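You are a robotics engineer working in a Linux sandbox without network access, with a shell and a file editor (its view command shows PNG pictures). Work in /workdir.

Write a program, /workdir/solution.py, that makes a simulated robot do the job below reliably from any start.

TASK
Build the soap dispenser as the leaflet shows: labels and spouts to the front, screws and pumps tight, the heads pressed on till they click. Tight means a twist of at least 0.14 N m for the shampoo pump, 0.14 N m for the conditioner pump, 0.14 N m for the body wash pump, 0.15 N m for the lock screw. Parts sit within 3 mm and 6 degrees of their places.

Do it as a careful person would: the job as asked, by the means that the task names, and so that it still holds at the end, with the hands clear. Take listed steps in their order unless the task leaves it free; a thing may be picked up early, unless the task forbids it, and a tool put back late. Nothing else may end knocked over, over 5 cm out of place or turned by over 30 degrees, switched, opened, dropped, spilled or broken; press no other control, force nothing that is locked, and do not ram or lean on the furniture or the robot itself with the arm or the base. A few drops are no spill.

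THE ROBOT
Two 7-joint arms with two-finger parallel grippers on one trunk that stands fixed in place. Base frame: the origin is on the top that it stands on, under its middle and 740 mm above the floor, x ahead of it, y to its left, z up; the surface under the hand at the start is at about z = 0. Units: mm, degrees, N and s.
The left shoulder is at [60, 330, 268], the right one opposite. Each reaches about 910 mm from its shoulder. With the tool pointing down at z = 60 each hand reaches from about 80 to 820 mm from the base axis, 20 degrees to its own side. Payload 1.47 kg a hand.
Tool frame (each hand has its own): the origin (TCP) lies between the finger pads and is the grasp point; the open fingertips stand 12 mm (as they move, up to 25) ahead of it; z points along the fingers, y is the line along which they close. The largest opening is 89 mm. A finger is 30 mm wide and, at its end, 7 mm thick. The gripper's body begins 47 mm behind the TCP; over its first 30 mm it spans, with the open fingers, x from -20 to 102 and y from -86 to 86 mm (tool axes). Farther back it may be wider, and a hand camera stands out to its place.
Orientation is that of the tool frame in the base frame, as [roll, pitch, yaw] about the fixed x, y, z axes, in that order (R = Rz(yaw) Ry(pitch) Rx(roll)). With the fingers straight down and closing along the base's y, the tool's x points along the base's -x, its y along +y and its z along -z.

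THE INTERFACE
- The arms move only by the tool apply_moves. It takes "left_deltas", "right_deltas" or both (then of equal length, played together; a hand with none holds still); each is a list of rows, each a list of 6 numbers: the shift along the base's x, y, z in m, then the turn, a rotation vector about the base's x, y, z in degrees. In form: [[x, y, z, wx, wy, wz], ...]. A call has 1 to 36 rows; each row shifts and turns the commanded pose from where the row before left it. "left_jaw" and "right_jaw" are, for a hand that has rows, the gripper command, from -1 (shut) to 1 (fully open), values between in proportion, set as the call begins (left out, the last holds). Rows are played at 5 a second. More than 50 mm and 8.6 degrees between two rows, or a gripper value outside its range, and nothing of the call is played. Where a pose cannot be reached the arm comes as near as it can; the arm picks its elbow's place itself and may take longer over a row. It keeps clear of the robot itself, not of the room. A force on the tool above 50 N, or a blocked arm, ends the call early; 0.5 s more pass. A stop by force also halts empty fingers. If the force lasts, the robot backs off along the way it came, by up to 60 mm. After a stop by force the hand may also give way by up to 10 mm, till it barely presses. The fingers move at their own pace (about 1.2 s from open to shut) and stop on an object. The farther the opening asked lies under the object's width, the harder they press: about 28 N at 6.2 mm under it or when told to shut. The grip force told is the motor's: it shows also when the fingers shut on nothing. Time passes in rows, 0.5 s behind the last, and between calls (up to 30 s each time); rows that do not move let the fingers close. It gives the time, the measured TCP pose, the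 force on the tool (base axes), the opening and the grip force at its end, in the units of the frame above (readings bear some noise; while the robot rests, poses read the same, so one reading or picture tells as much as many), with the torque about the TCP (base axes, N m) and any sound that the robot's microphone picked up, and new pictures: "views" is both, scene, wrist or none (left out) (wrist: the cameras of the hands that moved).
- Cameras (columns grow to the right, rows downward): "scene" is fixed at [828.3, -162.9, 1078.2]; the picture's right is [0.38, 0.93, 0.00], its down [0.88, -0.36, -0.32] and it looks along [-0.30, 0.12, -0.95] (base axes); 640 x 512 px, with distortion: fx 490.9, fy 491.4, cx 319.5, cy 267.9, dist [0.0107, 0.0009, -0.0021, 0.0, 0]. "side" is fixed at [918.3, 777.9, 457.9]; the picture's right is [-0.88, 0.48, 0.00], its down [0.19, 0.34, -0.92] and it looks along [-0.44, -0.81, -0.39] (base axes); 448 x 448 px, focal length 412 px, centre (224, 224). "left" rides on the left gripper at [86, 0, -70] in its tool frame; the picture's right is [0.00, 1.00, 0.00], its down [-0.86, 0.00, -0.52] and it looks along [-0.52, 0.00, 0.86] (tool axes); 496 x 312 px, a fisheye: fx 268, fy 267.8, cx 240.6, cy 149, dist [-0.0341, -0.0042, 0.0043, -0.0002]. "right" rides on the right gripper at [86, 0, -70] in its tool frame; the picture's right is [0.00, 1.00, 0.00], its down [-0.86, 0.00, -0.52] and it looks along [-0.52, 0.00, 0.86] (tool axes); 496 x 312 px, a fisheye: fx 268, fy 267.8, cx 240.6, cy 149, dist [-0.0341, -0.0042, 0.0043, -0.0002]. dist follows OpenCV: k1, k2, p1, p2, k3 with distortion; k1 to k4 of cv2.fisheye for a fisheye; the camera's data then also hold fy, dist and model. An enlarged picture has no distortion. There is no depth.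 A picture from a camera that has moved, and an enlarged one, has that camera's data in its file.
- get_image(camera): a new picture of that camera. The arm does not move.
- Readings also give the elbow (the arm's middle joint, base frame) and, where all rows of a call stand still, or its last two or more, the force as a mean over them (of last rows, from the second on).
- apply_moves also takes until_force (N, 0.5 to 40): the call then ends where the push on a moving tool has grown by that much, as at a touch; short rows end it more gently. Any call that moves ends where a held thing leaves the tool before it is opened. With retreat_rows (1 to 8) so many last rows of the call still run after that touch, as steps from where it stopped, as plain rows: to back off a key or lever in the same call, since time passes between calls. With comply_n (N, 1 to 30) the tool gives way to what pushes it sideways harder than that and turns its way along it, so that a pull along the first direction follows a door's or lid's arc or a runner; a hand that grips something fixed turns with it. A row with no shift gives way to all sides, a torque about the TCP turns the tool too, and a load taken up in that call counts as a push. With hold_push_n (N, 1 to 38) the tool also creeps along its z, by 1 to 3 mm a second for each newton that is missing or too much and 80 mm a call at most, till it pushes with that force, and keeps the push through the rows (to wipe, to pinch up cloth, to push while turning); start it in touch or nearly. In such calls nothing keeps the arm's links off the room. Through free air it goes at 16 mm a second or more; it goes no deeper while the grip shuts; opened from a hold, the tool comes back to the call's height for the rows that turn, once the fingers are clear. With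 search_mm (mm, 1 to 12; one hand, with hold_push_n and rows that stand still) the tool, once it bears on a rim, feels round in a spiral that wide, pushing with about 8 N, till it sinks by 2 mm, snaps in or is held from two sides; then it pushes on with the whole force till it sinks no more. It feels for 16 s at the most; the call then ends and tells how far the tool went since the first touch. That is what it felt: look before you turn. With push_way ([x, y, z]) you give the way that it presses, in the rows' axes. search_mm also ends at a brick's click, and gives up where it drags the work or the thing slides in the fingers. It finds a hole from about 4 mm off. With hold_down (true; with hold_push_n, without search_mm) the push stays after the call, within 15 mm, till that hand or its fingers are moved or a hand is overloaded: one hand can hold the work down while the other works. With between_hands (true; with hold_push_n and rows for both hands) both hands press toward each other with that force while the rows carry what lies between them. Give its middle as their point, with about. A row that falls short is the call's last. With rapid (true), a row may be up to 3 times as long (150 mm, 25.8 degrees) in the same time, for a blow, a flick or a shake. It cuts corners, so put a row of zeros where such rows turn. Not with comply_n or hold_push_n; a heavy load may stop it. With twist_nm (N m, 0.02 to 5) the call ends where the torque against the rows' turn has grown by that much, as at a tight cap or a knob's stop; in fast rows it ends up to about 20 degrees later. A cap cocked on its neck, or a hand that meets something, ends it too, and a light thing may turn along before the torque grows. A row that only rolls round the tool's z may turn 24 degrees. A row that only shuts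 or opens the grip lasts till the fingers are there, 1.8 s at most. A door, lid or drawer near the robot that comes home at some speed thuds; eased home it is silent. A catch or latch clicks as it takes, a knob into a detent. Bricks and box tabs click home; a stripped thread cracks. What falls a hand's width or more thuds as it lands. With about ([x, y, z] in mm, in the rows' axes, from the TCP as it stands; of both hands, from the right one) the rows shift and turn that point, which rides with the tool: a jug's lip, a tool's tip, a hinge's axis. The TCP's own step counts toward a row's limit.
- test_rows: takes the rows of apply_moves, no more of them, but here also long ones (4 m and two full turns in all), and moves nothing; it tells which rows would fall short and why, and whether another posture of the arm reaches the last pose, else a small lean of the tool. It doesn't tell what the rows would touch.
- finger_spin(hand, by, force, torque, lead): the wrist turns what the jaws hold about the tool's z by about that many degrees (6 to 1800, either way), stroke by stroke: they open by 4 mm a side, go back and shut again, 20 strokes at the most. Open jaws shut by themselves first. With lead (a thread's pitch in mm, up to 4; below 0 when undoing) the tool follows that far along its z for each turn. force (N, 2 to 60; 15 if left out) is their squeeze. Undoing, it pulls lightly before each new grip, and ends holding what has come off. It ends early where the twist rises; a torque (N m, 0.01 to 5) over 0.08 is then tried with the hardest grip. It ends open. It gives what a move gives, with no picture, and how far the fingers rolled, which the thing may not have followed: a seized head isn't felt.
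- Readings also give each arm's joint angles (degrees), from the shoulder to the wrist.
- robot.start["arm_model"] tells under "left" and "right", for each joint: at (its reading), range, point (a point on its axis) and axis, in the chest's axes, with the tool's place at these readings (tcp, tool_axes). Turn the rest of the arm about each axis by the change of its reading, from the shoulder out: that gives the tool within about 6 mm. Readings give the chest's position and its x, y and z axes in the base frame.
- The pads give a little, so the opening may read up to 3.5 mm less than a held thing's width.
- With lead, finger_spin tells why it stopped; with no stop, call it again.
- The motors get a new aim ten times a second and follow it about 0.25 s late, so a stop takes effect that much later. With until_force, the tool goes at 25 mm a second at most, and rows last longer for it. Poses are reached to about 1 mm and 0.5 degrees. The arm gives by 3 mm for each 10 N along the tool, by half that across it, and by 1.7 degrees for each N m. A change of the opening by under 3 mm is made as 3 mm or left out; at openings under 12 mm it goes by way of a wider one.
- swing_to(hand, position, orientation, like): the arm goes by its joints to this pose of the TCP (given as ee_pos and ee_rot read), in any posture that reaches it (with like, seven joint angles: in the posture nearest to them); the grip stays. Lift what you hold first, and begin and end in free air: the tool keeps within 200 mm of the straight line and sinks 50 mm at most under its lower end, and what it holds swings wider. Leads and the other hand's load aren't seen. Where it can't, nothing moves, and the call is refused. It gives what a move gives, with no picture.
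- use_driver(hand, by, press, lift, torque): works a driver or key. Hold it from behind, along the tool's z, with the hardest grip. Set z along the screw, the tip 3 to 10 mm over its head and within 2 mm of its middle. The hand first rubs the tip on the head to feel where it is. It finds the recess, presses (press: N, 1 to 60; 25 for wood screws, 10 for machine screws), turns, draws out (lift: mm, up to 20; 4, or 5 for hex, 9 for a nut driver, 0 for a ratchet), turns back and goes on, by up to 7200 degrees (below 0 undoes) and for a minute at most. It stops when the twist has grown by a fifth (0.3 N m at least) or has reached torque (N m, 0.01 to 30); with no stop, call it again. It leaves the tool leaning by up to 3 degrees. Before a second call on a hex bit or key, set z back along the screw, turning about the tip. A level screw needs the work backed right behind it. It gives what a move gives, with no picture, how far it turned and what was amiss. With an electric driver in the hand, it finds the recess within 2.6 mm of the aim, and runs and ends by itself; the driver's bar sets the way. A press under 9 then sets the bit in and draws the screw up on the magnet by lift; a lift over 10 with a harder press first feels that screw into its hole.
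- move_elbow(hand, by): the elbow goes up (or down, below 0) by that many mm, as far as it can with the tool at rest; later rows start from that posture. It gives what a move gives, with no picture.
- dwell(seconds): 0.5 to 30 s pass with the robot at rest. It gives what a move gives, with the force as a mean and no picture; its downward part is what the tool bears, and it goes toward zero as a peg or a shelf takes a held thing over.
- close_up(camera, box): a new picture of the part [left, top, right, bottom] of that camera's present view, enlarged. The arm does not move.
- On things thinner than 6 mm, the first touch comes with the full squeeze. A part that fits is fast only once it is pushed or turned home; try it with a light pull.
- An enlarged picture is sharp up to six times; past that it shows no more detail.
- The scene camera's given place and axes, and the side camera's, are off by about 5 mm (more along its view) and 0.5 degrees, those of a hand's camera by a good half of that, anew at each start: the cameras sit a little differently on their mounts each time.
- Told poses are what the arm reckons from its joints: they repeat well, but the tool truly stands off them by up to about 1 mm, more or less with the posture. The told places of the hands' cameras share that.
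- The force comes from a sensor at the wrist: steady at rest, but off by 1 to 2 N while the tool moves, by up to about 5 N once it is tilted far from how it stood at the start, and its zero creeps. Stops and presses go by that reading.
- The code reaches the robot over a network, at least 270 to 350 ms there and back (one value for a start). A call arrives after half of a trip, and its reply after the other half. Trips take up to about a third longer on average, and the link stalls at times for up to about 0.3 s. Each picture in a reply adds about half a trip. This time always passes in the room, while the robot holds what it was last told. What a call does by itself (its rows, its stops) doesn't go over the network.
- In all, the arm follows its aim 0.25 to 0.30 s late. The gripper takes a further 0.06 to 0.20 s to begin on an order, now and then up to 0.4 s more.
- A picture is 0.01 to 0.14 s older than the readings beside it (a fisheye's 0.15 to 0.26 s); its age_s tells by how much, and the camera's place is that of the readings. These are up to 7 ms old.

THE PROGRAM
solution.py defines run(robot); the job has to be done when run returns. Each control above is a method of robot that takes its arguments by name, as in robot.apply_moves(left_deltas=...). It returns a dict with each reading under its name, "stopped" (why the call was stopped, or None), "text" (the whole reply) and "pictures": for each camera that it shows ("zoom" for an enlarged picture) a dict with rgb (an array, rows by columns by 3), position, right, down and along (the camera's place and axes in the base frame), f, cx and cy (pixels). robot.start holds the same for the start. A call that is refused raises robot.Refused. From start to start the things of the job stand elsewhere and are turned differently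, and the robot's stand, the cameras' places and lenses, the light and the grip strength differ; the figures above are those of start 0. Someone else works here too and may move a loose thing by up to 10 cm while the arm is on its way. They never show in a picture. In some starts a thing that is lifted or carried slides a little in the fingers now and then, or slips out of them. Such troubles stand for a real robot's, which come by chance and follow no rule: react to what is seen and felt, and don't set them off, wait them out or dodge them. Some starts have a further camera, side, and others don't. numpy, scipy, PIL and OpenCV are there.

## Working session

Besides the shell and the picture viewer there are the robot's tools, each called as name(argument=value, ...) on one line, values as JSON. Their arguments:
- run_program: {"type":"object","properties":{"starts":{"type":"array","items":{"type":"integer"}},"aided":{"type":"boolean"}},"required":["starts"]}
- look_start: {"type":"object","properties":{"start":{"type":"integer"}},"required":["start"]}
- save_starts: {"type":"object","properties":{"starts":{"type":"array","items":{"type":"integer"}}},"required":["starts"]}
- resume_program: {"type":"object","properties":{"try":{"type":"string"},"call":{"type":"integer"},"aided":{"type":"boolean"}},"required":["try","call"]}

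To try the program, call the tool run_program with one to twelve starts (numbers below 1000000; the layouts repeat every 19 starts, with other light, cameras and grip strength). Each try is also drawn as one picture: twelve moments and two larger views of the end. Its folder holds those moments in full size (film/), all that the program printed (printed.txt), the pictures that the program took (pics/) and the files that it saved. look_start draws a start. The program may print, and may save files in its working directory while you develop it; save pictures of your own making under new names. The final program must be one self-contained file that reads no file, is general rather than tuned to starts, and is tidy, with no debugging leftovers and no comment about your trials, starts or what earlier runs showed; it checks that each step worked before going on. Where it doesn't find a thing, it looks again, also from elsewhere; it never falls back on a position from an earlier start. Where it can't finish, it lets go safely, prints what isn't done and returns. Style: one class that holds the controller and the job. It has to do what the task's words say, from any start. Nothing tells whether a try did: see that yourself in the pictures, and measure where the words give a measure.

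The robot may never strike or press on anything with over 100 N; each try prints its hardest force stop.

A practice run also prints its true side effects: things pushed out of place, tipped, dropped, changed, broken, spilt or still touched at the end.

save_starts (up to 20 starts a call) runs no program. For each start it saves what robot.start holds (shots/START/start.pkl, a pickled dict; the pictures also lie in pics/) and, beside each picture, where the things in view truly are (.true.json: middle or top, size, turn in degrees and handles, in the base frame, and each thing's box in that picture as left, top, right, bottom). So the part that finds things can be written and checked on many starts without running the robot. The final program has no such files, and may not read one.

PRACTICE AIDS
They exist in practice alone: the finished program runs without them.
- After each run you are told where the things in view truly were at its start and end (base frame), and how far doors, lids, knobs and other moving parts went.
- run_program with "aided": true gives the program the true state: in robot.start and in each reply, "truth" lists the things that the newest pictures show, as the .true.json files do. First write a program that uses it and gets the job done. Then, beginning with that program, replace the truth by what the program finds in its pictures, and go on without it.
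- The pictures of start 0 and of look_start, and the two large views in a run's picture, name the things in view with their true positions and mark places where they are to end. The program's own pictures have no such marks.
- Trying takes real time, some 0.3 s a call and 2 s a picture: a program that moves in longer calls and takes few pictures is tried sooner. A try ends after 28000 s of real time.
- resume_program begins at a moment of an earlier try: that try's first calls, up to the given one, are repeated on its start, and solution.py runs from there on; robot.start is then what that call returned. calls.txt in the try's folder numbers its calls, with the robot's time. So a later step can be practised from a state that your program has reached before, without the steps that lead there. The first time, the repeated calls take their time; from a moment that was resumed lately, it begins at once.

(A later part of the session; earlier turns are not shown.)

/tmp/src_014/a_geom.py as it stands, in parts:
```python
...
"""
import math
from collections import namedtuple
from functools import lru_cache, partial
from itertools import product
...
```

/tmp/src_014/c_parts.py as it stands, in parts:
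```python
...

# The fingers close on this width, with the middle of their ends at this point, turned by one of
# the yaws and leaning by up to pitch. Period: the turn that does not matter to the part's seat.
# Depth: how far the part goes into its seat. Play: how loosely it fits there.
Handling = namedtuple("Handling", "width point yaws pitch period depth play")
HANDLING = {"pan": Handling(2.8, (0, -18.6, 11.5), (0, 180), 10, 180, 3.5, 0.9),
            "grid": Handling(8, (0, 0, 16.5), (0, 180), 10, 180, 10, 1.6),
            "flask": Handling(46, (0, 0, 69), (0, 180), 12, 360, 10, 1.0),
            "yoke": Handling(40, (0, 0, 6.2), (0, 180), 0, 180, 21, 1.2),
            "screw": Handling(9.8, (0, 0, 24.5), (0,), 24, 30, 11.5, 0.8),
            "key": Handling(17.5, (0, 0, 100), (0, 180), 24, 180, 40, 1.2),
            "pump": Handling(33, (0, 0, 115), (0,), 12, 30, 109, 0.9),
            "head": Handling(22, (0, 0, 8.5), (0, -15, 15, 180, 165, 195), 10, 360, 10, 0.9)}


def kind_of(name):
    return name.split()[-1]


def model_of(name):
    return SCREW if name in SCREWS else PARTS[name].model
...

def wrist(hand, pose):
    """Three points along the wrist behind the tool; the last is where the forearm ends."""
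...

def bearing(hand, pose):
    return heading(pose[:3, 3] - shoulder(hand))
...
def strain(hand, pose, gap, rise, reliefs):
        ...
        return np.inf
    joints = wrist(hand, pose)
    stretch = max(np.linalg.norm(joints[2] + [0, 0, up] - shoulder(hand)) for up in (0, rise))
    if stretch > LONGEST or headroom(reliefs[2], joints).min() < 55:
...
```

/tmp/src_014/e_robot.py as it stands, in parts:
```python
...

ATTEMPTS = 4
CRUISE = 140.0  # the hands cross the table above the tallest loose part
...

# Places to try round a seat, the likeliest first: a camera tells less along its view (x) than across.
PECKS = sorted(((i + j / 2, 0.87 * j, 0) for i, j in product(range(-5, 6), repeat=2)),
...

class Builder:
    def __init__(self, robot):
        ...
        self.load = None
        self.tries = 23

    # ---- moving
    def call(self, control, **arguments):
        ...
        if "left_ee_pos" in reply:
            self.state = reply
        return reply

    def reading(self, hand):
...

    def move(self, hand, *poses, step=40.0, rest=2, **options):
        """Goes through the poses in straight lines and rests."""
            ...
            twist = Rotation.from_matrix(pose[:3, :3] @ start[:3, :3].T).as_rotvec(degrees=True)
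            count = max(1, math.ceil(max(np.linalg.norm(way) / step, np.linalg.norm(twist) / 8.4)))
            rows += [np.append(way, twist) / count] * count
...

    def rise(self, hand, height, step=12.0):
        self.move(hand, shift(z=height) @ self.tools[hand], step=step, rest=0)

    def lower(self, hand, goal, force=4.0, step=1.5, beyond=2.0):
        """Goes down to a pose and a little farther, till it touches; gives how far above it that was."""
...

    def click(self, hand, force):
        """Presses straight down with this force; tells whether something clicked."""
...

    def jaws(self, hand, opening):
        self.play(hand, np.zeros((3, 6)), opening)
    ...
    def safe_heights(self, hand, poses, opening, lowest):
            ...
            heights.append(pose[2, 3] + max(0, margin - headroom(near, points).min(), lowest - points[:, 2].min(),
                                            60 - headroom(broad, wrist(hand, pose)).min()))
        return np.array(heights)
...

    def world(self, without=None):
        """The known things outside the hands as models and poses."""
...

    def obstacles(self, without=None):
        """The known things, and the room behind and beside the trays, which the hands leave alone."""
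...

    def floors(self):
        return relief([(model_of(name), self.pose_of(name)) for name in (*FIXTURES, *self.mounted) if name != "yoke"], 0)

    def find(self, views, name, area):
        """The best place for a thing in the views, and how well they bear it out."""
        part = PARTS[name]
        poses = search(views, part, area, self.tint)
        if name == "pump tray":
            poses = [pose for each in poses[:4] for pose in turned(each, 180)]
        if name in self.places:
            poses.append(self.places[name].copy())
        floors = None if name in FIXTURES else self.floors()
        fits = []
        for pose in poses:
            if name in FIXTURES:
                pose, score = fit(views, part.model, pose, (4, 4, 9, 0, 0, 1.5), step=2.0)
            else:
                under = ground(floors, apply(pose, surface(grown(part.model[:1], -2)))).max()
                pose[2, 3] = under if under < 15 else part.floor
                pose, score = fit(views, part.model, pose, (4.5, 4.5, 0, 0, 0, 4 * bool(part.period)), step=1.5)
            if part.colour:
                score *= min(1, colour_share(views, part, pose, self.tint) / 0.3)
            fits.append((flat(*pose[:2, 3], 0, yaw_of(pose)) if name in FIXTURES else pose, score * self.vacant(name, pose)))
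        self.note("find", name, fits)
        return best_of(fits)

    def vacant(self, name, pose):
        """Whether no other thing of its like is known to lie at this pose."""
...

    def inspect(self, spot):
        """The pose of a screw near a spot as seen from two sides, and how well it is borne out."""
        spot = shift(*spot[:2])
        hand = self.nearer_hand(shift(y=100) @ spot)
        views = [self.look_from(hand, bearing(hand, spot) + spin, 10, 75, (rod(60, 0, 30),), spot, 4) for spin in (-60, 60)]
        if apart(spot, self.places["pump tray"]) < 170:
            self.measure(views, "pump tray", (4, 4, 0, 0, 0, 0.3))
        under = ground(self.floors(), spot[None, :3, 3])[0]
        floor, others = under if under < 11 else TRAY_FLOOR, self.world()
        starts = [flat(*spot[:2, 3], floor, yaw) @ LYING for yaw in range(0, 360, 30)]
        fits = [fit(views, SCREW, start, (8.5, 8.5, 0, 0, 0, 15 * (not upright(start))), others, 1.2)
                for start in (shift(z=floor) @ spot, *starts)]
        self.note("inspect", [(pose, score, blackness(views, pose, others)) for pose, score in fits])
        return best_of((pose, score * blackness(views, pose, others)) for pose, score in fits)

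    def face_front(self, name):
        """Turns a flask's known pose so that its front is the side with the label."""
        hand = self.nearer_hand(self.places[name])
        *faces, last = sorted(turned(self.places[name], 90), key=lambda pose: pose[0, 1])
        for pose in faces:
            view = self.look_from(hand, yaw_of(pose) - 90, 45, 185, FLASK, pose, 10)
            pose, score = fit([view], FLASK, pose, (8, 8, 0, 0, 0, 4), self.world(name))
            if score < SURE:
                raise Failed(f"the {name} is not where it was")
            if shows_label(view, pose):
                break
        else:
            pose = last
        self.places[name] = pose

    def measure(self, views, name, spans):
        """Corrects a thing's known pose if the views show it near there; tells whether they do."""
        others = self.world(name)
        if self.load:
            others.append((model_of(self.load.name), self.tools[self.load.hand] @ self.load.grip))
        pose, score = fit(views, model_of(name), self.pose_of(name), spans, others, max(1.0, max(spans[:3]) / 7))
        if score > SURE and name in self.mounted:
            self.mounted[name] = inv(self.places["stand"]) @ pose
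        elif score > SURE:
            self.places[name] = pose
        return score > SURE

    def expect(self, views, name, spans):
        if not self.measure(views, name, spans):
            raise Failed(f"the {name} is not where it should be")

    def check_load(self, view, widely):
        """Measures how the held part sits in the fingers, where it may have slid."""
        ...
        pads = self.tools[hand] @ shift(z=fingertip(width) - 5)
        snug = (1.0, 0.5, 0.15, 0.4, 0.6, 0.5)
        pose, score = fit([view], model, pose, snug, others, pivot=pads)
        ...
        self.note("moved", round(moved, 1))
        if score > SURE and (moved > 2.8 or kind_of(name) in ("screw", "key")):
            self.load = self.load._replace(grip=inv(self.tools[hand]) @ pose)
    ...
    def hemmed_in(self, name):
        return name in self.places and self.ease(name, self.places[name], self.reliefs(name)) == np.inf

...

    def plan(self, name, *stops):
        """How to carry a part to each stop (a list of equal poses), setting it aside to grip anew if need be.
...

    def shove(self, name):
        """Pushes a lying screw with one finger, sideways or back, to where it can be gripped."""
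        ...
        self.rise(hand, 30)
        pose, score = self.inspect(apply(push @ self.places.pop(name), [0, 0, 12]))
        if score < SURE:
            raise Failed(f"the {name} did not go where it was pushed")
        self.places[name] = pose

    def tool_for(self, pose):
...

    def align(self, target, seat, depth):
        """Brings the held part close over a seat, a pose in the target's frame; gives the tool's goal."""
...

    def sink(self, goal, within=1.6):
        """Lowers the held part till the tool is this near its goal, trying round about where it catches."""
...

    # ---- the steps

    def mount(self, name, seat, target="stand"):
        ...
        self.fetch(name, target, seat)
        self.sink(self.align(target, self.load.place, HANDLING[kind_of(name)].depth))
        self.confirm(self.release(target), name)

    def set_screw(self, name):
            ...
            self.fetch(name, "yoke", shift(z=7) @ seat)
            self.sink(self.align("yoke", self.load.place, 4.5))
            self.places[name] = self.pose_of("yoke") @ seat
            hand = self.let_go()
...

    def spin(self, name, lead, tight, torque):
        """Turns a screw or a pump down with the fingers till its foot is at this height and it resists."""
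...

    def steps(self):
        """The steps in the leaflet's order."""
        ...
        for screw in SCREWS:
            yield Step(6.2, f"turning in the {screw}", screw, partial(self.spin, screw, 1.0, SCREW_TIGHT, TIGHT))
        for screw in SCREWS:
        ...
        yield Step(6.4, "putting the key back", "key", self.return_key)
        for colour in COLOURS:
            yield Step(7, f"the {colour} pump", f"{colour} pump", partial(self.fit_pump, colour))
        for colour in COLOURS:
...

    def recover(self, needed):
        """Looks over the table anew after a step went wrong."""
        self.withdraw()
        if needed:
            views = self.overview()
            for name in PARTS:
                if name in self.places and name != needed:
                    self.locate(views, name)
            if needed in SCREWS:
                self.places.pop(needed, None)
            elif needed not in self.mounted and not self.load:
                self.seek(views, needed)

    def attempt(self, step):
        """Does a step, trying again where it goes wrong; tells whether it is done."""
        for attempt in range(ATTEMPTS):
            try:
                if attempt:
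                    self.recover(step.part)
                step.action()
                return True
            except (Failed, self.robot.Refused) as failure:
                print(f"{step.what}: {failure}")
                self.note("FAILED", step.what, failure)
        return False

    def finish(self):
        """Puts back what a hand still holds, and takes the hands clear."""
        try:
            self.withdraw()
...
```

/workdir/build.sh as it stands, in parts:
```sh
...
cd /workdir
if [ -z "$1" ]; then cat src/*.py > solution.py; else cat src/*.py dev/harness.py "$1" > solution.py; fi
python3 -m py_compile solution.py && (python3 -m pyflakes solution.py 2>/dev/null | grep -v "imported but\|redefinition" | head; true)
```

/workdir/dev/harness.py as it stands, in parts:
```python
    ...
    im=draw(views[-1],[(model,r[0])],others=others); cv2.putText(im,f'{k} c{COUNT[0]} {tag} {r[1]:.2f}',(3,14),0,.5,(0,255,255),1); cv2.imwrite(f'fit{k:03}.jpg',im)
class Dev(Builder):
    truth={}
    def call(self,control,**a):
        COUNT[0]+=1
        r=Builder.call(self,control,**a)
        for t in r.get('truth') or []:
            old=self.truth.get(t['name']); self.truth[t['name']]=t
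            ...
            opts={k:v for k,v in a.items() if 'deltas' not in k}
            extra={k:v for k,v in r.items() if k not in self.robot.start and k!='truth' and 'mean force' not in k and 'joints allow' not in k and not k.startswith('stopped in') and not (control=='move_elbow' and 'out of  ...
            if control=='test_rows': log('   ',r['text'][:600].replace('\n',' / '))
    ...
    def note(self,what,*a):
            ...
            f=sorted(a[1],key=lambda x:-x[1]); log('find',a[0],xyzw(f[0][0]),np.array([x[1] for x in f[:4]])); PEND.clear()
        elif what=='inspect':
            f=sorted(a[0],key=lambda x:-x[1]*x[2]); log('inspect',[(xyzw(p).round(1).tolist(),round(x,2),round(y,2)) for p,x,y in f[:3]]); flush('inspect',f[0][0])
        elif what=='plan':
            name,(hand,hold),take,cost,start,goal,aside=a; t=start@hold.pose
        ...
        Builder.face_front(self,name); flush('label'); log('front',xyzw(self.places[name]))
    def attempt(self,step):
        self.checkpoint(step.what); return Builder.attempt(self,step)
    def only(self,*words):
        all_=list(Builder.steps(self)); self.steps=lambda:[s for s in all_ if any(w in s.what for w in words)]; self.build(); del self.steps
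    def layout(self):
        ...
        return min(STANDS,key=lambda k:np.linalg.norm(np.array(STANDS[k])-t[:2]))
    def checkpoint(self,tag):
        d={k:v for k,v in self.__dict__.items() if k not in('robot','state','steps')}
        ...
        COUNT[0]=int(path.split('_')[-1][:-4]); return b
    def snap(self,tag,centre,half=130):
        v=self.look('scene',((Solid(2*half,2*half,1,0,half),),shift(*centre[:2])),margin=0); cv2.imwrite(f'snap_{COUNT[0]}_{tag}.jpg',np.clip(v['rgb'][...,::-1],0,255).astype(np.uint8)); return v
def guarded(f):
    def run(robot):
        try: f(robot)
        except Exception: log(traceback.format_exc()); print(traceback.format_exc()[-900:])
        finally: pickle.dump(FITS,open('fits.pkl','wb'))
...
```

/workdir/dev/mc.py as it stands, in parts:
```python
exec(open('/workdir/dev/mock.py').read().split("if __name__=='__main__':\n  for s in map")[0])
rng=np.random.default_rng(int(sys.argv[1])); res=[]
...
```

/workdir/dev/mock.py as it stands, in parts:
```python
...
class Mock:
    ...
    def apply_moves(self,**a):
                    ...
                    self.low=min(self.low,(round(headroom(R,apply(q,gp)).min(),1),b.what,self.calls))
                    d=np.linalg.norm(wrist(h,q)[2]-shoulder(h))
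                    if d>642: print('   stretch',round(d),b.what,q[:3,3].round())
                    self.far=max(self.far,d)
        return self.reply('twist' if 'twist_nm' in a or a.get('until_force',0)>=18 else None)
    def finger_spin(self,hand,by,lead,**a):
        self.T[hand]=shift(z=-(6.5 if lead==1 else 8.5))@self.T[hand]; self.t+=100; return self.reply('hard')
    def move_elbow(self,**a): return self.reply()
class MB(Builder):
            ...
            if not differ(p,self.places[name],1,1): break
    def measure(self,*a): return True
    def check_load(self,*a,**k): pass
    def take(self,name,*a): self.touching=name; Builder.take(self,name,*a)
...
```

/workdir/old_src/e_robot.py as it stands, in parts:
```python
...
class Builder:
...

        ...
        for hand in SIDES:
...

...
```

```bash
cd /workdir; cp -r src /tmp/src_pre015; python3 - <<'E'
def sub(s,a,b,n=1):
    assert s.count(a)>=1,a
    assert n!=1 or s.count(a)==1,a
    return s.replace(a,b)
def block(s,a,b,new):
    i=s.index(a); j=s.index(b,i); return s[:i]+new+s[j:]

s=open('src/a_geom.py').read()
s=sub(s,"import math\n","import math\nimport re\n")
open('src/a_geom.py','w').write(s)

s=open('src/d_search.py').read()
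s=sub(s,"math.sqrt(score * max(darkest(pose, [0])[1], 0))","np.cbrt(score ** 2 * darkest(pose, [0])[1])")
open('src/d_search.py','w').write(s)

s=open('src/c_parts.py').read()
s=block(s,"# The fingers close on this width","def kind_of",'''# The fingers close on this width, with the middle of their ends at this point, turned by one of
# the yaws and leaning by up to pitch. Period: the turn that does not matter to the part's seat.
# Depth: how far the part goes into its seat. Within: so near its seat it is past all it could catch on.
Handling = namedtuple("Handling", "width point yaws pitch period depth within")
HANDLING = {"pan": Handling(2.8, (0, -18.6, 11.5), (0, 180), 10, 180, 3.5, 1.6),
            "grid": Handling(8, (0, 0, 16.5), (0, 180), 10, 180, 10, 3),
            "flask": Handling(46, (0, 0, 69), (0, 180), 12, 360, 10, 3),
            "yoke": Handling(40, (0, 0, 6.2), (0, 180), 0, 180, 21, 4),
            "screw": Handling(9.8, (0, 0, 24.5), (0,), 24, 30, 11.5, 2.5),
            "pump": Handling(33, (0, 0, 115), (0,), 12, 30, 109, 1.9),
            "head": Handling(22, (0, 0, 8.5), (0, -15, 15, 180, 165, 195), 10, 360, 10, 8.2)}

# Long parts go in tipped by an angle about an edge this far from their middle. The edge is that
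# of holes (way 1) or the part's own (way -1).
Tipping = namedtuple("Tipping", "angle edge way")
TIPPING = {"grid": Tipping(12, 16, -1), "yoke": Tipping(20, 13.5, 1)}


''')
s=block(s,"def wrist(hand, pose):","def bearing",'''def arm_line(hand, pose):
    """Points along the wrist and the forearm behind the tool; the first is where these two meet."""
    joint, *wrist = apply(pose, [[0, 0, -247], [0, 0, -190], [0, 0, -275]])
    arm = joint - shoulder(hand)
    across = arm - (arm @ pose[:3, 2]) * pose[:3, 2]
    joint = joint - 76 * across / np.linalg.norm(across)
    return np.array([joint, *wrist, *(joint - share * arm for share in (0.13, 0.26, 0.39))])


''')
s=sub(s,"joints = wrist(hand, pose)","joints = arm_line(hand, pose)")
s=sub(s,"joints[2] + [0, 0, up]","joints[0] + [0, 0, up]")
open('src/c_parts.py','w').write(s)

s=open('src/e_robot.py').read()
s=block(s,"ATTEMPTS = 4","# Places to try round",'''ATTEMPTS = 5
CRUISE = 140.0            # the hands cross the table above the tallest loose part
SURE, CLEAR = 0.45, 0.68  # the agreement at which a fit counts, and at which one view is enough
TIGHT, FIRM = 0.24, 0.175  # the twist that screws and pumps get, and the least that will do, N m
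DOWN = [0, 0, -1]

# Heights in the stand's frame: a screw's tip and a pump's foot as they meet the thread, and tight.
SCREW_SET, SCREW_TIGHT = 109.5, 103.0
PUMP_SET, PUMP_TIGHT = 27.0, 18.5
SOCKET = 10.0  # how deep a stem goes into its head

''')
s=sub(s,'''class Builder:''','''class Stuck(Failed):
    """A step did not work, though all things are where they are known to be."""


class Builder:''')
s=sub(s,"        self.tries = 23\n","        self.clicked = False\n")
s=sub(s,'''            self.state = reply
''','''            self.state = reply
        self.clicked |= bool(re.search("snap|click", str(reply.get("heard"))))
''')
s=block(s,"    def rise(self","    def lower(",'''    def rise(self, hand, height, step=12.0, **options):
        return self.move(hand, shift(z=height) @ self.tools[hand], step=step, rest=0, **options)

''')
s=block(s,"    def click(self","    def jaws(",'''    def press(self, hand, force):
        self.move(hand, shift(z=-34) @ self.tools[hand], step=2, until_force=force)
        self.note("click", force, self.state.get("heard"))

''')
s=sub(s,"headroom(broad, wrist(hand, pose))","headroom(broad, arm_line(hand, pose))")
s=block(s,"    def world(self","    def obstacles(",'''    def world(self, *without):
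        """The known things outside the hands as models and poses."""
        return [(model_of(name), self.pose_of(name)) for name in (*self.places, *self.mounted) if name not in without]

    def looks(self, name):
        """The model that a thing is fitted by, and what it stands for: the stand goes with its flasks."""
        flasks = [each for each in self.mounted if name == "stand" and kind_of(each) == "flask"]
        extra = tuple(solid._replace(x=x, y=y, low=solid.low + z, high=solid.high + z)
                      for x, y, z in (self.mounted[flask][:3, 3].round() for flask in flasks) for solid in FLASK)
        return model_of(name) + extra, [name, *flasks]

    def on_tray(self, point):
        return any((np.abs(apply(inv(self.places[tray]), point)[:2]) < (137, 132)).all() for tray in TRAYS)

''')
s=block(s,"    def floors(self)","    def vacant(",'''    def find(self, views, name, area):
        """The best place for a thing in the views, and how well they bear it out."""
        part, model = PARTS[name], self.looks(name)[0]
        poses = search(views, part, area, self.tint)
        if name in TRAYS:
            poses = [pose for each in poses[:3] for pose in turned(each, 90)]
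        if name in self.places:
            poses.append(self.places[name].copy())
        fits = []
        for pose in poses:
            if name in FIXTURES:
                pose, score = fit(views, model, pose, (4, 4, 9, 0, 0, 1.5), step=2.0)
                pose = flat(*pose[:2, 3], 0, yaw_of(pose))
            else:
                pose = flat(*pose[:2, 3], part.floor * self.on_tray(pose[:3, 3]), yaw_of(pose))
                pose, score = fit(views, model, pose, (4.5, 4.5, 0, 0, 0, 4 * bool(part.period)), step=1.5)
            if part.colour:
                score *= min(1, colour_share(views, part, pose, self.tint) / 0.3)
            fits.append((pose, score * self.vacant(name, pose)))
        self.note("find", name, fits)
        return best_of(fits)

''')
s=block(s,"    def inspect(self","    def face_front(",'''    def inspect(self, spot):
        """The pose of a screw on the floor near a spot as seen from two sides, and how well it is borne out."""
        spot = shift(*spot[:2], TRAY_FLOOR * self.on_tray(spot))
        hand = self.nearer_hand(shift(y=100) @ spot)
        views = [self.look_from(hand, bearing(hand, spot) + spin, 10, 75, (rod(60, 0, 26),), spot, 4) for spin in (-60, 60)]
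        if apart(spot, self.places["pump tray"]) < 170:
            self.measure(views, "pump tray", (4, 4, 0, 0, 0, 0.3))
        others = self.world(*(name for name in SCREWS if name in self.places and apart(self.places[name], spot) < 14))
        pose, score = fit_screw(views, spot, others)
        self.note("inspect", pose, score)
        return pose, score

    def examine(self, name):
        """Measures a part from two sides, in case it is higher, lower or more aslant than was thought."""
        model, pose = model_of(name), self.places[name]
        if name in SCREWS and pose[2, 3] < 50:
            pose, score = self.inspect(apply(self.places.pop(name), [0, 0, 12]))
        else:
            hand, others, spin = self.nearer_hand(pose), self.world(name), 5 * (HANDLING[kind_of(name)].period > 30)
            top = apply(pose, surface(model))[:, 2].max()
            views = [self.look_from(hand, bearing(hand, pose) + side, 35, top + 75, model, pose, 20) for side in (-55, 55)]
            pivot = flat(*apply(pose, [0, 0, model[-1].high]), yaw_of(pose))
            pose = fit(views, model, pose, (12, 12, 12, 0, 3, spin), others, 2.0, pivot)[0]
            pose = refine(views, model, pose, pivot, (2, 2, 2, 4, 4, spin), others)
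            score = agreement(views, model, pose, others)
            self.note("examined", name, pose, score)
            if lean_of(pose) < 1.5:
                pose = flat(*pose[:3, 3], yaw_of(pose))
        if score < SURE:
            raise Failed(f"the {name} is not where it should be")
        self.places[name] = pose

''')
s=block(s,"    def measure(self","    def check_load(",'''    def measure(self, views, name, spans):
        """Corrects a thing's known pose if the views show it near there; tells how well they do."""
        model, names = self.looks(name)
        others = self.world(*names) + ([self.held()] if self.load else [])
        pose, score = fit(views, model, self.pose_of(name), spans, others, max(1.0, max(spans[:3]) / 7))
        if score > SURE and name in self.mounted:
            self.mounted[name] = inv(self.places["stand"]) @ pose
        elif score > SURE:
            self.places[name] = pose
        return score

    def expect(self, views, name, spans):
        if self.measure(views, name, spans) < SURE:
            raise Failed(f"the {name} is not where it should be")

''')
s=sub(s,'''        snug = (1.0,''','''        if kind_of(name) == "head":  # it may turn between the pads
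            pose = fit([view], model, pose, (0.5, 0.5, 0, 0, 0, 25), others)[0]
        snug = (1.0,''')
s=sub(s,'(moved > 2.8 or kind_of(name) in ("screw", "key"))','(moved > 2.8 or name in SCREWS)')
s=block(s,"    def plan(self","    def shove(",'''    def plan(self, name, seats):
        """How to carry a part to one of its equal seats, setting it aside to grip it anew if need be.

        Gives the hand, the hold, the part's pose for it, where to carry it, and whether that is aside.
        """
        kind, reliefs = kind_of(name), self.reliefs(name)
        options = [(hand, hold) for hand in SIDES for hold in holds(kind)]
        takes, starts = self.strains(name, options, turned(self.places[name], HANDLING[kind].period), reliefs)
        costs, goals = self.strains(name, options, seats, reliefs)
        extras = np.array([hold.cost for _, hold in options])
        costs, aside = costs + extras, np.zeros(len(options), bool)
        if (takes + costs).min() == np.inf and takes.min() < np.inf and kind != "pump":
            useful = np.flatnonzero((takes + extras <= np.sort(takes + extras)[:10].max()) & (takes < np.inf)
                                    | (costs < np.inf) | (extras < 0.5))
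            options, starts, goals = ([each[index] for index in useful] for each in (options, starts, goals))
            takes, extras, costs, aside = (each[useful] for each in (takes, extras, costs, aside))
            spare = [self.strains(name, options, poses, reliefs) for poses in self.spare_places(name)]
            table = np.array([strains + apart(poses[0], self.places[name]) / 800 for strains, poses in spare])
            table = table.reshape(-1, len(options))
            for _ in range(2):
                via = table + (table + costs).min(1, keepdims=True) + extras + 20
                for index in np.flatnonzero(via.min(0, initial=np.inf) < costs):
                    place = via[:, index].argmin()
                    costs[index], goals[index], aside[index] = via[place, index], spare[place][1][index], True
        best = np.argmin(takes + costs)
        self.note("plan", name, options[best], takes[best], costs[best], starts[best], goals[best], aside[best])
        if takes[best] + costs[best] == np.inf:
            raise Failed(f"there is no way to grip the {name}")
        hand, hold = options[best]
        if strain(hand, starts[best] @ hold.pose, opening_for(hold.width), 35, reliefs) < takes[best] + 0.3:
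            hold = hold._replace(opening=opening_for(hold.width))
        return hand, hold, starts[best], goals[best], aside[best]

    # ---- taking and placing

    def approach(self, name, seats, span):
        """Brings the hand that suits over a part and measures it within span; gives the score and the plan."""
        hand, hold, pose, goal, aside = self.plan(name, seats)
        self.places[name], model, tool = pose, model_of(name), pose @ hold.pose
        over = apply(pose, surface(model))[:, 2].max() + 25 - apply(tool, surface(gripper(hold.opening)))[:, 2].min()
        self.travel(hand, shift(z=over) @ tool, hold.opening)
        spin = 0 if HANDLING[kind_of(name)].period == 30 and upright(pose) else 5
        score = self.measure([self.look(hand, (model, pose), margin=11)], name, (span, span, 0, 0, 0, spin))
        return score, (hand, hold, over, goal, aside)

    def take(self, name, target, seat):
        """Picks a part up so that it can go to its seat, a pose in the target's frame."""
        frame = self.pose_of(target)
        seats = turned(frame @ seat, HANDLING[kind_of(name)].period)
        score, plan = (0, None) if name in SCREWS and self.places[name][2, 3] < 50 else self.approach(name, seats, 8)
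        if score < CLEAR:
            self.examine(name)
            plan = self.approach(name, seats, 1.5)[1]
        hand, hold, over, goal, aside = plan
        tool = self.places[name] @ hold.pose
        self.reach(hand, shift(z=over - 3) @ tool, shift(z=over - 18) @ tool, step=15, rest=0)
        if self.lower(hand, shift(z=3) @ tool, 6, step=5, beyond=0) > 3 or self.lower(hand, tool, 3, 1, beyond=0) > 2.5:
            raise Failed(f"the fingers met something over the {name}")
        self.jaws(hand, 0)
        if abs(self.gap(hand) - hold.width) > 4 - 2 * (hold.width < 8):
            raise Failed(f"the fingers did not close on the {name}")
        origin = self.places.pop(name)
        self.load = Load(hand, name, inv(self.tools[hand]) @ origin, hold.width, origin, goal if aside else inv(frame) @ goal, aside)
        if not self.rise(hand, 20, step=5, until_force=7):
            self.move(hand, tool, step=2)
            self.places[name] = origin
            self.let_go()
            raise Failed(f"the {name} does not come free")
        if HANDLING[kind_of(name)].depth > 30:
            self.rise(hand, HANDLING[kind_of(name)].depth - 10)

''')
s=sub(s,'''        pose, score = self.inspect(apply(push @ self.places.pop(name), [0, 0, 12]))
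        if score < SURE:
            raise Failed(f"the {name} did not go where it was pushed")
        self.places[name] = pose
''','''        self.places[name] = push @ pose
        self.examine(name)
''')
s=block(s,"    def align(self","    # ---- the steps",'''    def align(self, target, depth):
        """Brings the held part close over its seat on the target; gives the tool's pose for that seat."""
        hand, seat = self.load.hand, self.load.place
        self.travel(hand, self.tool_for(shift(z=depth + 35) @ self.pose_of(target) @ seat))
        view = self.look(hand, self.held(), (STAND, self.places["stand"]), margin=12)
        self.check_load(view, widely=True)
        self.expect([view], "stand", (6, 6, 0, 0, 0, 2))
        goal = self.tool_for(self.pose_of(target) @ seat)
        self.reach(hand, shift(z=depth + 30) @ goal, shift(z=depth + 14) @ goal, step=10, rest=0)
        if self.lower(hand, shift(z=min(depth + 4, 26)) @ goal, step=5, beyond=0) > 4:
            raise Stuck(f"the {self.load.name} met something over its place")
        view = self.look(hand, self.held(), (model_of(self.load.name), self.pose_of(target) @ seat), margin=14)
        self.check_load(view, widely=False)
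        self.measure([view], target, (1.5, 1.5, 0, 0, 0, 0.5 if target == "stand" else 0))
        return self.tool_for(self.pose_of(target) @ seat)

    def peck_in(self, goal, within):
        """Lowers the held part till the tool is this near its goal, trying round about where it catches."""
        centre, spots, catch = np.zeros(3), list(PECKS), -np.inf
        while spots:
            spot = centre + 0.9 * np.array(spots.pop(0))
            short = self.peck(self.load.hand, goal, spot, 1.8 * (catch > 0))
            self.note("short", self.load.name, spot[:2], round(short, 1))
            if short < within:
                return True
            if short < catch - 3:  # through one hole and on the rim of the next
                centre, spots = spot, PECKS[1:]
            catch = short if catch < 0 else min(catch, short)
        return False

    def rub_in(self, goal, within):
        """Lowers the held part till the tool is this near its goal, feeling round under a push where it catches."""
        hand, depth = self.load.hand, HANDLING[kind_of(self.load.name)].depth
        for spin in (0, -1, 1):
            aim = self.tool_for(goal @ self.load.grip @ turn(z=spin))
            self.move(hand, shift(z=depth + 3) @ aim, step=3, rest=1)
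            if self.lower(hand, aim, 3, step=1.0) > within:
                self.play(hand, np.zeros((3, 6)), hold_push_n=8, search_mm=3, push_way=DOWN)
            self.note("short", self.load.name, np.array([spin, 0.0]), round(self.reading(hand)[2, 3] - goal[2, 3], 1))
            if self.reading(hand)[2, 3] - goal[2, 3] < within:
                return True
            self.rise(hand, 8, step=3)
        return False

    def tip_in(self, goal, within):
        """Dips one edge of the held part into its seat, draws it against the seat's side and lays it flat."""
        hand, name, grip, width = self.load[:4]
        (angle, edge, way), reliefs = TIPPING[name], self.reliefs()
        rim = goal @ grip @ shift(z=HANDLING[name].depth)

        def tipped(side, along, across, height):
            return self.tool_for(rim @ shift(along, side * (edge + way * across), height)
                                 @ turn(x=-side * angle) @ shift(y=-side * edge))

        side = min((-1, 1), key=lambda each: (min(strain(hand, tipped(each, 0, 4, 4), round(width), 5, reliefs), 50)
                                              + np.linalg.norm(arm_line(hand, tipped(each, 0, 4, 4))[0] - shoulder(hand)) / 200))
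        for along, past in ((0, 2.7), (-1.3, 3.3), (1.3, 3.3), (-2.6, 4), (2.6, 4), (0, 4.5)):
            self.move(hand, tipped(side, along, 4, 4), step=3)
            short = self.lower(hand, tipped(side, along, 4, -4.5), 3, step=1.0, beyond=0)
            self.note("dipped", name, side, along, round(short, 1))
            if short < 2.3:
                self.move(hand, tipped(side, along, -past, -4.5), step=1.0, until_force=8)
                hinge = self.held()[1] @ shift(y=side * edge)
                poses = [stepped(self.tools[hand], hinge, (0, 0, 0, side * part, 0, 0)) for part in range(2, angle + 1, 2)]
                if self.move(hand, *poses, until_force=4):
                    short = self.lower(hand, shift(*along * rim[:3, 0]) @ goal, 5)
                    self.note("short", name, np.array([along, 0.0]), round(short, 1))
                    if short < within:
                        return True
            self.rise(hand, 4 + rim[2, 3] - self.held()[1][2, 3] + edge * math.sin(math.radians(lean_of(self.held()[1]))), step=3)
        return False

    def insert(self, target, depth):
        """Brings the held part into its seat on the target, which it enters by this depth."""
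        kind = kind_of(self.load.name)
        way_in = self.tip_in if kind in TIPPING else self.rub_in if kind == "flask" else self.peck_in
        if not way_in(self.align(target, depth), HANDLING[kind].within):
            raise Stuck(f"the {self.load.name} does not go into its place")

    def fetch(self, name, target, seat):
        """Gets a part into a hand in a grip that takes it to its seat."""
        for _ in range(4):
            if not self.load:
                self.take(name, target, seat)
            if not self.load.aside:
                return
            self.set_down(self.load.place)
        raise Failed(f"the {name} does not come into the right grip")

    def release(self, target):
        """Leaves the held part in its seat on the target; tells which hand held it."""
        self.mounted[self.load.name] = self.mounted.get(target, np.eye(4)) @ self.load.place
        return self.let_go()

    def confirm(self, hand, name):
        """Makes sure that a part sits in its seat."""
        seat, kind = self.mounted[name], kind_of(name)
        view = self.look(hand, (model_of(name), self.pose_of(name)), margin=10)
        score = self.measure([view], name, (3, 3, 2, 0, 0, 0 if HANDLING[kind].period == 30 else 20 if kind == "head" else 3))
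        self.note("seated", name, round(score, 2), inv(seat) @ self.mounted[name])
        if score < SURE + 0.1:
            self.places[name] = self.places["stand"] @ self.mounted.pop(name)
            self.examine(name)
            if differ(self.places[name], self.places["stand"] @ seat, 4.5, 6):
                raise Stuck(f"the {name} does not sit in its place")
            del self.places[name]
        self.mounted[name] = seat

''')
s=sub(s,"        self.sink(self.align(target, self.load.place, HANDLING[kind_of(name)].depth))\n","        self.insert(target, HANDLING[kind_of(name)].depth)\n")
s=sub(s,'            self.sink(self.align("yoke", self.load.place, 4.5))\n','            self.insert("yoke", 4.5)\n')
s=block(s,"    def spin(self","    def steps(",'''    def tighten(self, name, lead, tight):
        """Turns a screw or a pump with the fingers till its foot is down at this height and it resists."""
        hold = min(holds(kind_of(name)), key=lambda each: each.pose[2, 2])
        pose, reliefs, twist = self.pose_of(name), self.reliefs(name), 0
        hand = min(SIDES, key=lambda side: strain(side, flat(*pose[:3, 3], bearing(side, pose)) @ hold.pose,
                                                  hold.opening, 30, reliefs))
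        for force in (15, *[60] * 7):
            self.mounted[name] = flat(*self.mounted[name][:3, 3], bearing(hand, pose) - yaw_of(self.places["stand"]))
            self.travel(hand, shift(z=45) @ self.pose_of(name) @ hold.pose, hold.opening)
            self.expect([self.look(hand, (STAND, self.places["stand"]), margin=10)], "stand", (6, 6, 0, 0, 0, 3))
            self.expect([self.look(hand, (model_of(name)[1:], self.pose_of(name)), margin=12)], name, (0.5, 0.5, 6, 0, 0, 0))
            left = self.mounted[name][2, 3] - tight
            self.note("left", name, round(left, 1), twist)
            if twist >= FIRM and left < 3:
                self.mounted[name][2, 3] = tight
                return
            tool = shift(z=max(-left, 0)) @ self.pose_of(name) @ hold.pose
            self.reach(hand, shift(z=40) @ tool, shift(z=30) @ tool, rest=0)
            if self.lower(hand, tool, step=4, beyond=0) > 3:
                raise Failed(f"the fingers met something over the {name}")
            follow = float(np.clip(left / 3, 0.1, lead))
            stopped = self.call("finger_spin", hand=hand, by=1150, lead=follow, force=force, torque=TIGHT)["stopped"] or ""
            reached = re.search(r"about ([\\d.]+) N m", stopped)
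            twist = float(reached[1]) if reached else TIGHT * ("torque asked" in stopped)
            self.tools[hand] = self.reading(hand)
            self.mounted[name][2, 3] = max(tight, self.mounted[name][2, 3] + self.tools[hand][2, 3] - tool[2, 3])
            self.jaws(hand, hold.opening)
            self.rise(hand, 45)
        raise Stuck(f"the {name} does not turn tight")

    def fit_pump(self, colour):
        """Screws a pump into its flask."""
        name = f"{colour} pump"
        if name not in self.mounted:
            self.mount(name, shift(z=PUMP_SET - PLATE), f"{colour} flask")
        self.tighten(name, 3.0, PUMP_TIGHT)

    def press_head(self, colour):
        """Presses a head on its pump with the spout to the front, if need be with the shut fingertips."""
        name, pump = f"{colour} head", f"{colour} pump"
        self.mounted[pump] = shift(*self.mounted[pump][:3, 3])
        self.fetch(name, pump, flat(0, 0, STEM_TOP - SOCKET, -90))
        self.clicked = False
        self.insert(pump, SOCKET)
        self.press(self.load.hand, 18)
        hand = self.release(pump)
        for force in (28, 35, 40):
            if not self.clicked:
                self.jaws(hand, 0)
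                tips = apply(self.tools[hand], [0, 0, fingertip(0)])
                over = shift(*apply(self.pose_of(name), [0, 0, 18 + SOCKET]) - tips) @ self.tools[hand]
                self.reach(hand, shift(z=10) @ over, over, step=10)
                self.press(hand, force)
                self.move(hand, shift(z=25) @ over, step=10, rest=0)
        self.confirm(hand, name)
        if not self.clicked:
            self.places[name] = self.places["stand"] @ self.mounted.pop(name)
            raise Stuck(f"the {name} does not click")

''')
s=block(s,'            yield Step(6.2,',"        for colour in COLOURS:\n            yield Step(7",'''            yield Step(6.2, f"tightening the {screw}", screw, partial(self.tighten, screw, 1.0, SCREW_TIGHT))
''')
s=block(s,"    def recover(self","    def finish(",'''    def recover(self, needed):
        """Looks over the table anew for all that is loose, and above all for the part that is needed."""
        views = self.overview()
        for name in PARTS:
            if name in self.places and name != needed:
                self.locate(views, name)
        if needed in SCREWS:
            self.places.pop(needed, None)
        elif needed not in self.mounted and not self.load:
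            self.seek(views, needed)

    def attempt(self, step):
        """Does a step, trying again where it goes wrong; tells whether it is done."""
        lost = False
        for attempt in range(ATTEMPTS):
            try:
                if attempt:
                    self.withdraw()
                if lost and step.part:
                    self.recover(step.part)
                step.action()
                return True
            except (Failed, self.robot.Refused) as failure:
                print(f"{step.what}: {failure}")
                self.note("FAILED", step.what, failure)
                lost = not isinstance(failure, Stuck)
        return False

''')
s=sub(s,"return name in self.places and self.ease(","return name in self.places and self.ease(")
open('src/e_robot.py','w').write(s)
E
grep -n "self.world(\|wrist(" src/e_robot.py | grep -v "def " | cut -c1-140; grep -h "l 4 t.*gap 4[56]\.[0-9] 2" runs/014_start66/log.txt | head -3 | cut -c1-130
```

```text
200:        things = self.world(without)
358:            for spot in dark_spots(views(), area, block, self.world(), self.tint)[:5]:
374:        others = self.world(*(name for name in SCREWS if name in self.places and apart(self.places[name], spot) < 14))
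385:            hand, others, spin = self.nearer_hand(pose), self.world(name), 5 * (HANDLING[kind_of(name)].period > 30)
405:            pose, score = fit([view], FLASK, pose, (8, 8, 0, 0, 0, 4), self.world(name))
417:        others = self.world(*names) + ([self.held()] if self.load else [])
432:        model, pose, others = model_of(name), self.tools[hand] @ grip, self.world()
472:        near, period, places = relief(self.world(name), 22), HANDLING[kind_of(name)].period, []
```

```bash
cd /workdir; python3 - <<'E'
def sub(s,a,b,n=1):
    assert s.count(a)==1,(s.count(a),a)
    return s.replace(a,b)
def block(s,a,b,new):
    i=s.index(a); j=s.index(b,i); return s[:i]+new+s[j:]
s=open('src/e_robot.py').read()
s=block(s,"        others = self.world(*(name for name in SCREWS",'        self.note("inspect"',"        pose, score = fit_screw(views, spot, self.world())\n")
s=sub(s,"def move(self, hand, *poses, step=40.0, rest=2, **options):","def move(self, hand, *poses, step=40.0, rate=8.4, rest=2, **options):")
s=sub(s,"np.linalg.norm(twist) / 8.4)))","np.linalg.norm(twist) / rate)))")
s=block(s,"                hinge = self.held()","        return False\n\n    def insert",'''                level = stepped(self.tools[hand], self.held()[1] @ shift(y=side * edge), (0, 0, 0, side * angle, 0, 0))
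                if any(self.move(hand, level, rate=2, until_force=4) for _ in range(2)):
                    short = self.lower(hand, shift(*along * rim[:3, 0]) @ goal, 5)
                    self.note("short", name, np.array([along, 0.0]), round(short, 1))
                    if short < within:
                        return True
            self.rise(hand, rim[2, 3] + 3 - apply(self.held()[1], surface(model_of(name)))[:, 2].min(), step=3)
''')
open('src/e_robot.py','w').write(s)

s=open('dev/harness.py').read()
s=block(s,"        elif what=='inspect':","        elif what=='plan':","""        elif what in('inspect','examined'):
            p,x=a[-2:]; log(what,xyzw(p@shift(z=12*(what=='inspect'))),round(x,2)); flush(what,p)
""")
s=block(s,"    def attempt(self,step):","    def only(","""    cap=1e9
    def attempt(self,step):
        log('STEP',step.what,f"t{self.state['t']:.0f}"); return Builder.attempt(self,step)
""")
s=block(s,"    def checkpoint(","    def snap(","")
s=sub(s,"        COUNT[0]+=1\n","        COUNT[0]+=1\n        if self.state['t']>self.cap: self.cap=1e9; raise TimeUp()\n")
s=sub(s,"class Dev(Builder):","class TimeUp(BaseException): pass\nclass Dev(Builder):")
s=sub(s,"if k not in self.robot.start and k!='truth'","if k not in self.robot.start and k!='truth' and 'so far' not in k")
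s=sub(s,"        except Exception: log(traceback.format_exc()); print","        except TimeUp: log('TIME UP'); print('time up')\n        except Exception: log(traceback.format_exc()); print")
open('dev/harness.py','w').write(s)

s=open('dev/mock.py').read()
s=sub(s,"    def spin(self,name,*a): self.touching=name; Builder.spin(self,name,*a)","    def tighten(self,name,*a): self.touching=name; Builder.tighten(self,name,*a)")
s=block(s,"    def sink(self","    def recover(","""    def peck_in(self,goal,within): return Builder.peck_in(self,shift(z=(7+2)*(within>5)+1.5*(within<5))@goal,within)
""")
s=sub(s,"def measure(self,*a): return True","def measure(self,*a): return 1.0")
s=sub(s,"    def inspect(self,spot): return self.pushed,1","""    def examine(self,name): self.pushed=self.places[name]; Builder.examine(self,name)
    def inspect(self,spot):
        spot=shift(*spot[:2]); hand=self.nearer_hand(shift(y=100)@spot)
        for spin in(-60,60): self.look_from(hand,bearing(hand,spot)+spin,10,75,(rod(60,0,30),),spot,4)
        return self.pushed,1""")
s=sub(s,"return self.reply('twist' if 'twist_nm' in a or a.get('until_force',0)>=18 else None)","r=self.reply('twist' if 'twist_nm' in a or a.get('until_force',0)>=18 else None)\n        if a.get('until_force',0)>=28: r['heard']='snap'\n        return r")
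s=sub(s,"self.T[hand]=shift(z=-(6.5 if lead==1 else 8.5))@self.T[hand]; self.t+=100; return self.reply('hard')","self.T[hand]=shift(z=-3*lead)@self.T[hand]; self.t+=65; return self.reply('the torque asked' if lead<.3 or lead>2 else None)")
s=s.replace("wrist(h,q)[2]","arm_line(h,q)[0]")
open('dev/mock.py','w').write(s)
E
grep -n "wrist(" dev/s3.py dev/scenes.py | head -3; ./build.sh; export OMP_NUM_THREADS=1; (timeout 550 python3 dev/mock.py 0 2 3 6 8 9 10 11 12 13 > /tmp/o0 2>&1 & timeout 550 python3 dev/mock.py 1 4 5 7 14 15 16 17 18 > /tmp/o1 2>&1; wait); cat /tmp/o0 /tmp/o1 | grep -v "^The disp" | cut -c1-330
```

```text
the green flask: there is no way to grip the green flask
the green flask: there is no way to grip the green flask
the green flask: there is no way to grip the green flask
the green flask: there is no way to grip the green flask
the green flask: there is no way to grip the green flask
Not done: the green flask, the yoke, the first screw, the second screw, tightening the first screw, tightening the second screw, the orange pump, the green pump, the blue pump, the orange head, the green head, the blue head
0 t240 calls86 pics34 j7 140 far546 low (np.float64(3.0), 'the drip pan', 22) 6s
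   gf:l12/inf+2.4 gf:l12/inf+2.4 gf:l12/inf+2.4
the green flask: there is no way to grip the green flask
the green flask: there is no way to grip the green flask
the green flask: there is no way to grip the green flask
the green flask: there is no way to grip the green flask
the green flask: there is no way to grip the green flask
Not done: the green flask, the blue flask, the yoke, the first screw, the second screw, tightening the first screw, tightening the second screw, the orange pump, the green pump, the blue pump, the orange head, the green head, the blue head
2 t219 calls73 pics29 j7 138 far622 low (np.float64(3.0), 'the drip pan', 21) 5s
   gf:l12/inf+0.3 gf:l12/inf+0.3
the green flask: there is no way to grip the green flask
the green flask: there is no way to grip the green flask
the green flask: there is no way to grip the green flask
the green flask: there is no way to grip the green flask
the green flask: there is no way to grip the green flask
Not done: the green flask, the blue flask, the yoke, the first screw, the second screw, tightening the first screw, tightening the second screw, the orange pump, the green pump, the blue pump, the orange head, the green head, the blue head
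3 t214 calls73 pics29 j7 157 far600 low (np.float64(3.0), 'the drip pan', 21) 5s
   gf:l12/inf+0.2 gf:l12/inf+0.2
the green flask: there is no way to grip the green flask
the green flask: there is no way to grip the green flask
the green flask: there is no way to grip the green flask
the green flask: there is no way to grip the green flask
the green flask: there is no way to grip the green flask
Not done: the green flask, the blue flask, the yoke, the first screw, the second screw, tightening the first screw, tightening the second screw, the orange pump, the green pump, the blue pump, the orange head, the green head, the blue head
6 t213 calls73 pics29 j7 143 far605 low (np.float64(3.0), 'the drip pan', 21) 5s
   gf:l12/inf+2.8 gf:l12/inf+2.8
the green flask: there is no way to grip the green flask
the green flask: there is no way to grip the green flask
the green flask: there is no way to grip the green flask
the green flask: there is no way to grip the green flask
the green flask: there is no way to grip the green flask
Not done: the green flask, the yoke, the first screw, the second screw, tightening the first screw, tightening the second screw, the orange pump, the green pump, the blue pump, the orange head, the green head, the blue head
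8 t257 calls89 pics34 j7 142 far592 low (np.float64(3.0), 'the drip pan', 21) 6s
   gf:l12/inf+inf gf:l12/inf+inf gf:l12/inf+inf
the orange flask: there is no way to grip the orange flask
the orange flask: there is no way to grip the orange flask
the orange flask: there is no way to grip the orange flask
the orange flask: there is no way to grip the orange flask
the orange flask: there is no way to grip the orange flask
Not done: the orange flask, the green flask, the blue flask, the yoke, the first screw, the second screw, tightening the first screw, tightening the second screw, the orange pump, the green pump, the blue pump, the orange head, the green head, the blue head
9 t168 calls58 pics24 j7 158 far608 low (np.float64(3.0), 'the drip pan', 22) 4s
   of:l12/inf+inf
the drip pan: there is no way to grip the pan
the drip pan: there is no way to grip the pan
the drip pan: there is no way to grip the pan
the drip pan: there is no way to grip the pan
the drip pan: there is no way to grip the pan
Not done: the drip pan, the drip grid, the orange flask, the green flask, the blue flask, the yoke, the first screw, the second screw, tightening the first screw, tightening the second screw, the orange pump, the green pump, the blue pump, the orange head, the green head, the blue head
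10 t68 calls15 pics11 j7 141 far611 low (np.float64(87.1), 'finding the parts', 6) 3s
   
the orange flask: there is no way to grip the orange flask
the orange flask: there is no way to grip the orange flask
the orange flask: there is no way to grip the orange flask
the orange flask: there is no way to grip the orange flask
the orange flask: there is no way to grip the orange flask
Not done: the orange flask, the green flask, the blue flask, the yoke, the first screw, the second screw, tightening the first screw, tightening the second screw, the orange pump, the green pump, the blue pump, the orange head, the green head, the blue head
11 t169 calls58 pics24 j7 141 far611 low (np.float64(3.0), 'the drip pan', 22) 4s
   of:l12/inf+0.2
the green flask: there is no way to grip the green flask
the green flask: there is no way to grip the green flask
the green flask: there is no way to grip the green flask
the green flask: there is no way to grip the green flask
the green flask: there is no way to grip the green flask
Not done: the green flask, the blue flask, the yoke, the first screw, the second screw, tightening the first screw, tightening the second screw, the orange pump, the green pump, the blue pump, the orange head, the green head, the blue head
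12 t214 calls74 pics29 j7 172 far640 low (np.float64(1.0), 'the drip pan', 22) 5s
   gf:l12/inf+0.2 gf:l12/inf+0.2
the green flask: there is no way to grip the green flask
the green flask: there is no way to grip the green flask
the green flask: there is no way to grip the green flask
the green flask: there is no way to grip the green flask
the green flask: there is no way to grip the green flask
Not done: the green flask, the blue flask, the yoke, the first screw, the second screw, tightening the first screw, tightening the second screw, the orange pump, the green pump, the blue pump, the orange head, the green head, the blue head
13 t214 calls74 pics29 j7 176 far608 low (np.float64(3.0), 'the drip pan', 22) 5s
   gf:l12/inf+0.2 gf:l12/inf+0.2
the green flask: there is no way to grip the green flask
the green flask: there is no way to grip the green flask
the green flask: there is no way to grip the green flask
the green flask: there is no way to grip the green flask
the green flask: there is no way to grip the green flask
Not done: the green flask, the blue flask, the yoke, the first screw, the second screw, tightening the first screw, tightening the second screw, the orange pump, the green pump, the blue pump, the orange head, the green head, the blue head
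1 t210 calls73 pics29 j7 154 far609 low (np.float64(3.0), 'the drip pan', 21) 6s
   gf:l12/inf+3.1 gf:l12/inf+3.1
4 t1347 calls295 pics109 j7 155 far586 low (np.float64(-0.5), 'the yoke', 99) 17s
   fs:l12/0.5+0.2 ss:l0/0.0+0.0 op:l0/0.0+0.0 gp:l0/0.0+0.0 bp:l0/0.0+0.0 oh:l0/0.0+0.2 gh:l0/0.0+0.2 bh:l0/0.0+0.2
5 t1382 calls297 pics109 j7 153 far597 low (np.float64(-0.5), 'the yoke', 97) 17s
   fs:l12/0.6+0.2 ss:l0/0.0+0.0 op:l0/0.0+0.0 gp:l0/0.0+0.0 bp:l0/0.0+0.1 oh:l0/0.0+2.4 gh:l10/0.2+1.8 bh:l10/0.2+1.7
7 t1402 calls303 pics109 j7 152 far636 low (np.float64(-0.5), 'the yoke', 101) 18s
   fs:l12/0.6+0.2 ss:l0/0.0+0.0 op:l0/0.0+0.5 gp:l0/0.0+0.1 bp:l0/0.0+0.0 oh:l10/0.2+2.6 gh:r0/0.5+0.5 bh:r10/0.6+0.4
14 t1440 calls328 pics119 j7 139 far587 low (np.float64(-3.3), 'the second screw', 137) 34s
   fs:l0/0.0+0.0 SHOVEl30g28d44/4.2 ss:l0/0.0+29.6* ss:r52/4.5+1.9 ss:l0/0.0+0.0 op:l0/0.0+0.0 gp:l0/0.0+0.0 bp:l0/0.0+0.0 oh:l0/0.0+0.2 gh:l0/0.0+0.2 bh:l0/0.0+0.2
the orange flask: there is no way to grip the orange flask
the orange flask: there is no way to grip the orange flask
the orange flask: there is no way to grip the orange flask
the orange flask: there is no way to grip the orange flask
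the orange flask: there is no way to grip the orange flask
Not done: the orange flask, the green flask, the blue flask, the yoke, the first screw, the second screw, tightening the first screw, tightening the second screw, the orange pump, the green pump, the blue pump, the orange head, the green head, the blue head
15 t170 calls57 pics24 j7 141 far611 low (np.float64(3.0), 'the drip pan', 21) 4s
   of:l12/inf+inf
the green flask: there is no way to grip the green flask
the green flask: there is no way to grip the green flask
the green flask: there is no way to grip the green flask
the green flask: there is no way to grip the green flask
the green flask: there is no way to grip the green flask
Not done: the green flask, the blue flask, the yoke, the first screw, the second screw, tightening the first screw, tightening the second screw, the orange pump, the green pump, the blue pump, the orange head, the green head, the blue head
16 t215 calls74 pics29 j7 140 far602 low (np.float64(1.0), 'the drip pan', 22) 5s
   gf:l12/inf+0.4 gf:l12/inf+0.4
the drip grid: there is no way to grip the grid
the drip grid: there is no way to grip the grid
the drip grid: there is no way to grip the grid
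the drip grid: there is no way to grip the grid
the drip grid: there is no way to grip the grid
Not done: the drip grid, the orange flask, the green flask, the blue flask, the yoke, the first screw, the second screw, tightening the first screw, tightening the second screw, the orange pump, the green pump, the blue pump, the orange head, the green head, the blue head
17 t104 calls32 pics15 j7 152 far623 low (np.float64(1.0), 'the drip pan', 21) 3s
   
   stretch 650 the drip grid [ 576. -153.  177.]
   stretch 647 the orange flask [ 576. -153.  165.]
the orange flask: there is no way to grip the orange flask
the orange flask: there is no way to grip the orange flask
the orange flask: there is no way to grip the orange flask
the orange flask: there is no way to grip the orange flask
the orange flask: there is no way to grip the orange flask
Not done: the orange flask, the green flask, the blue flask, the yoke, the first screw, the second screw, tightening the first screw, tightening the second screw, the orange pump, the green pump, the blue pump, the orange head, the green head, the blue head
18 t173 calls57 pics24 j7 143 far650 low (np.float64(3.0), 'the drip pan', 21) 4s
   of:l12/inf+0.5
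```

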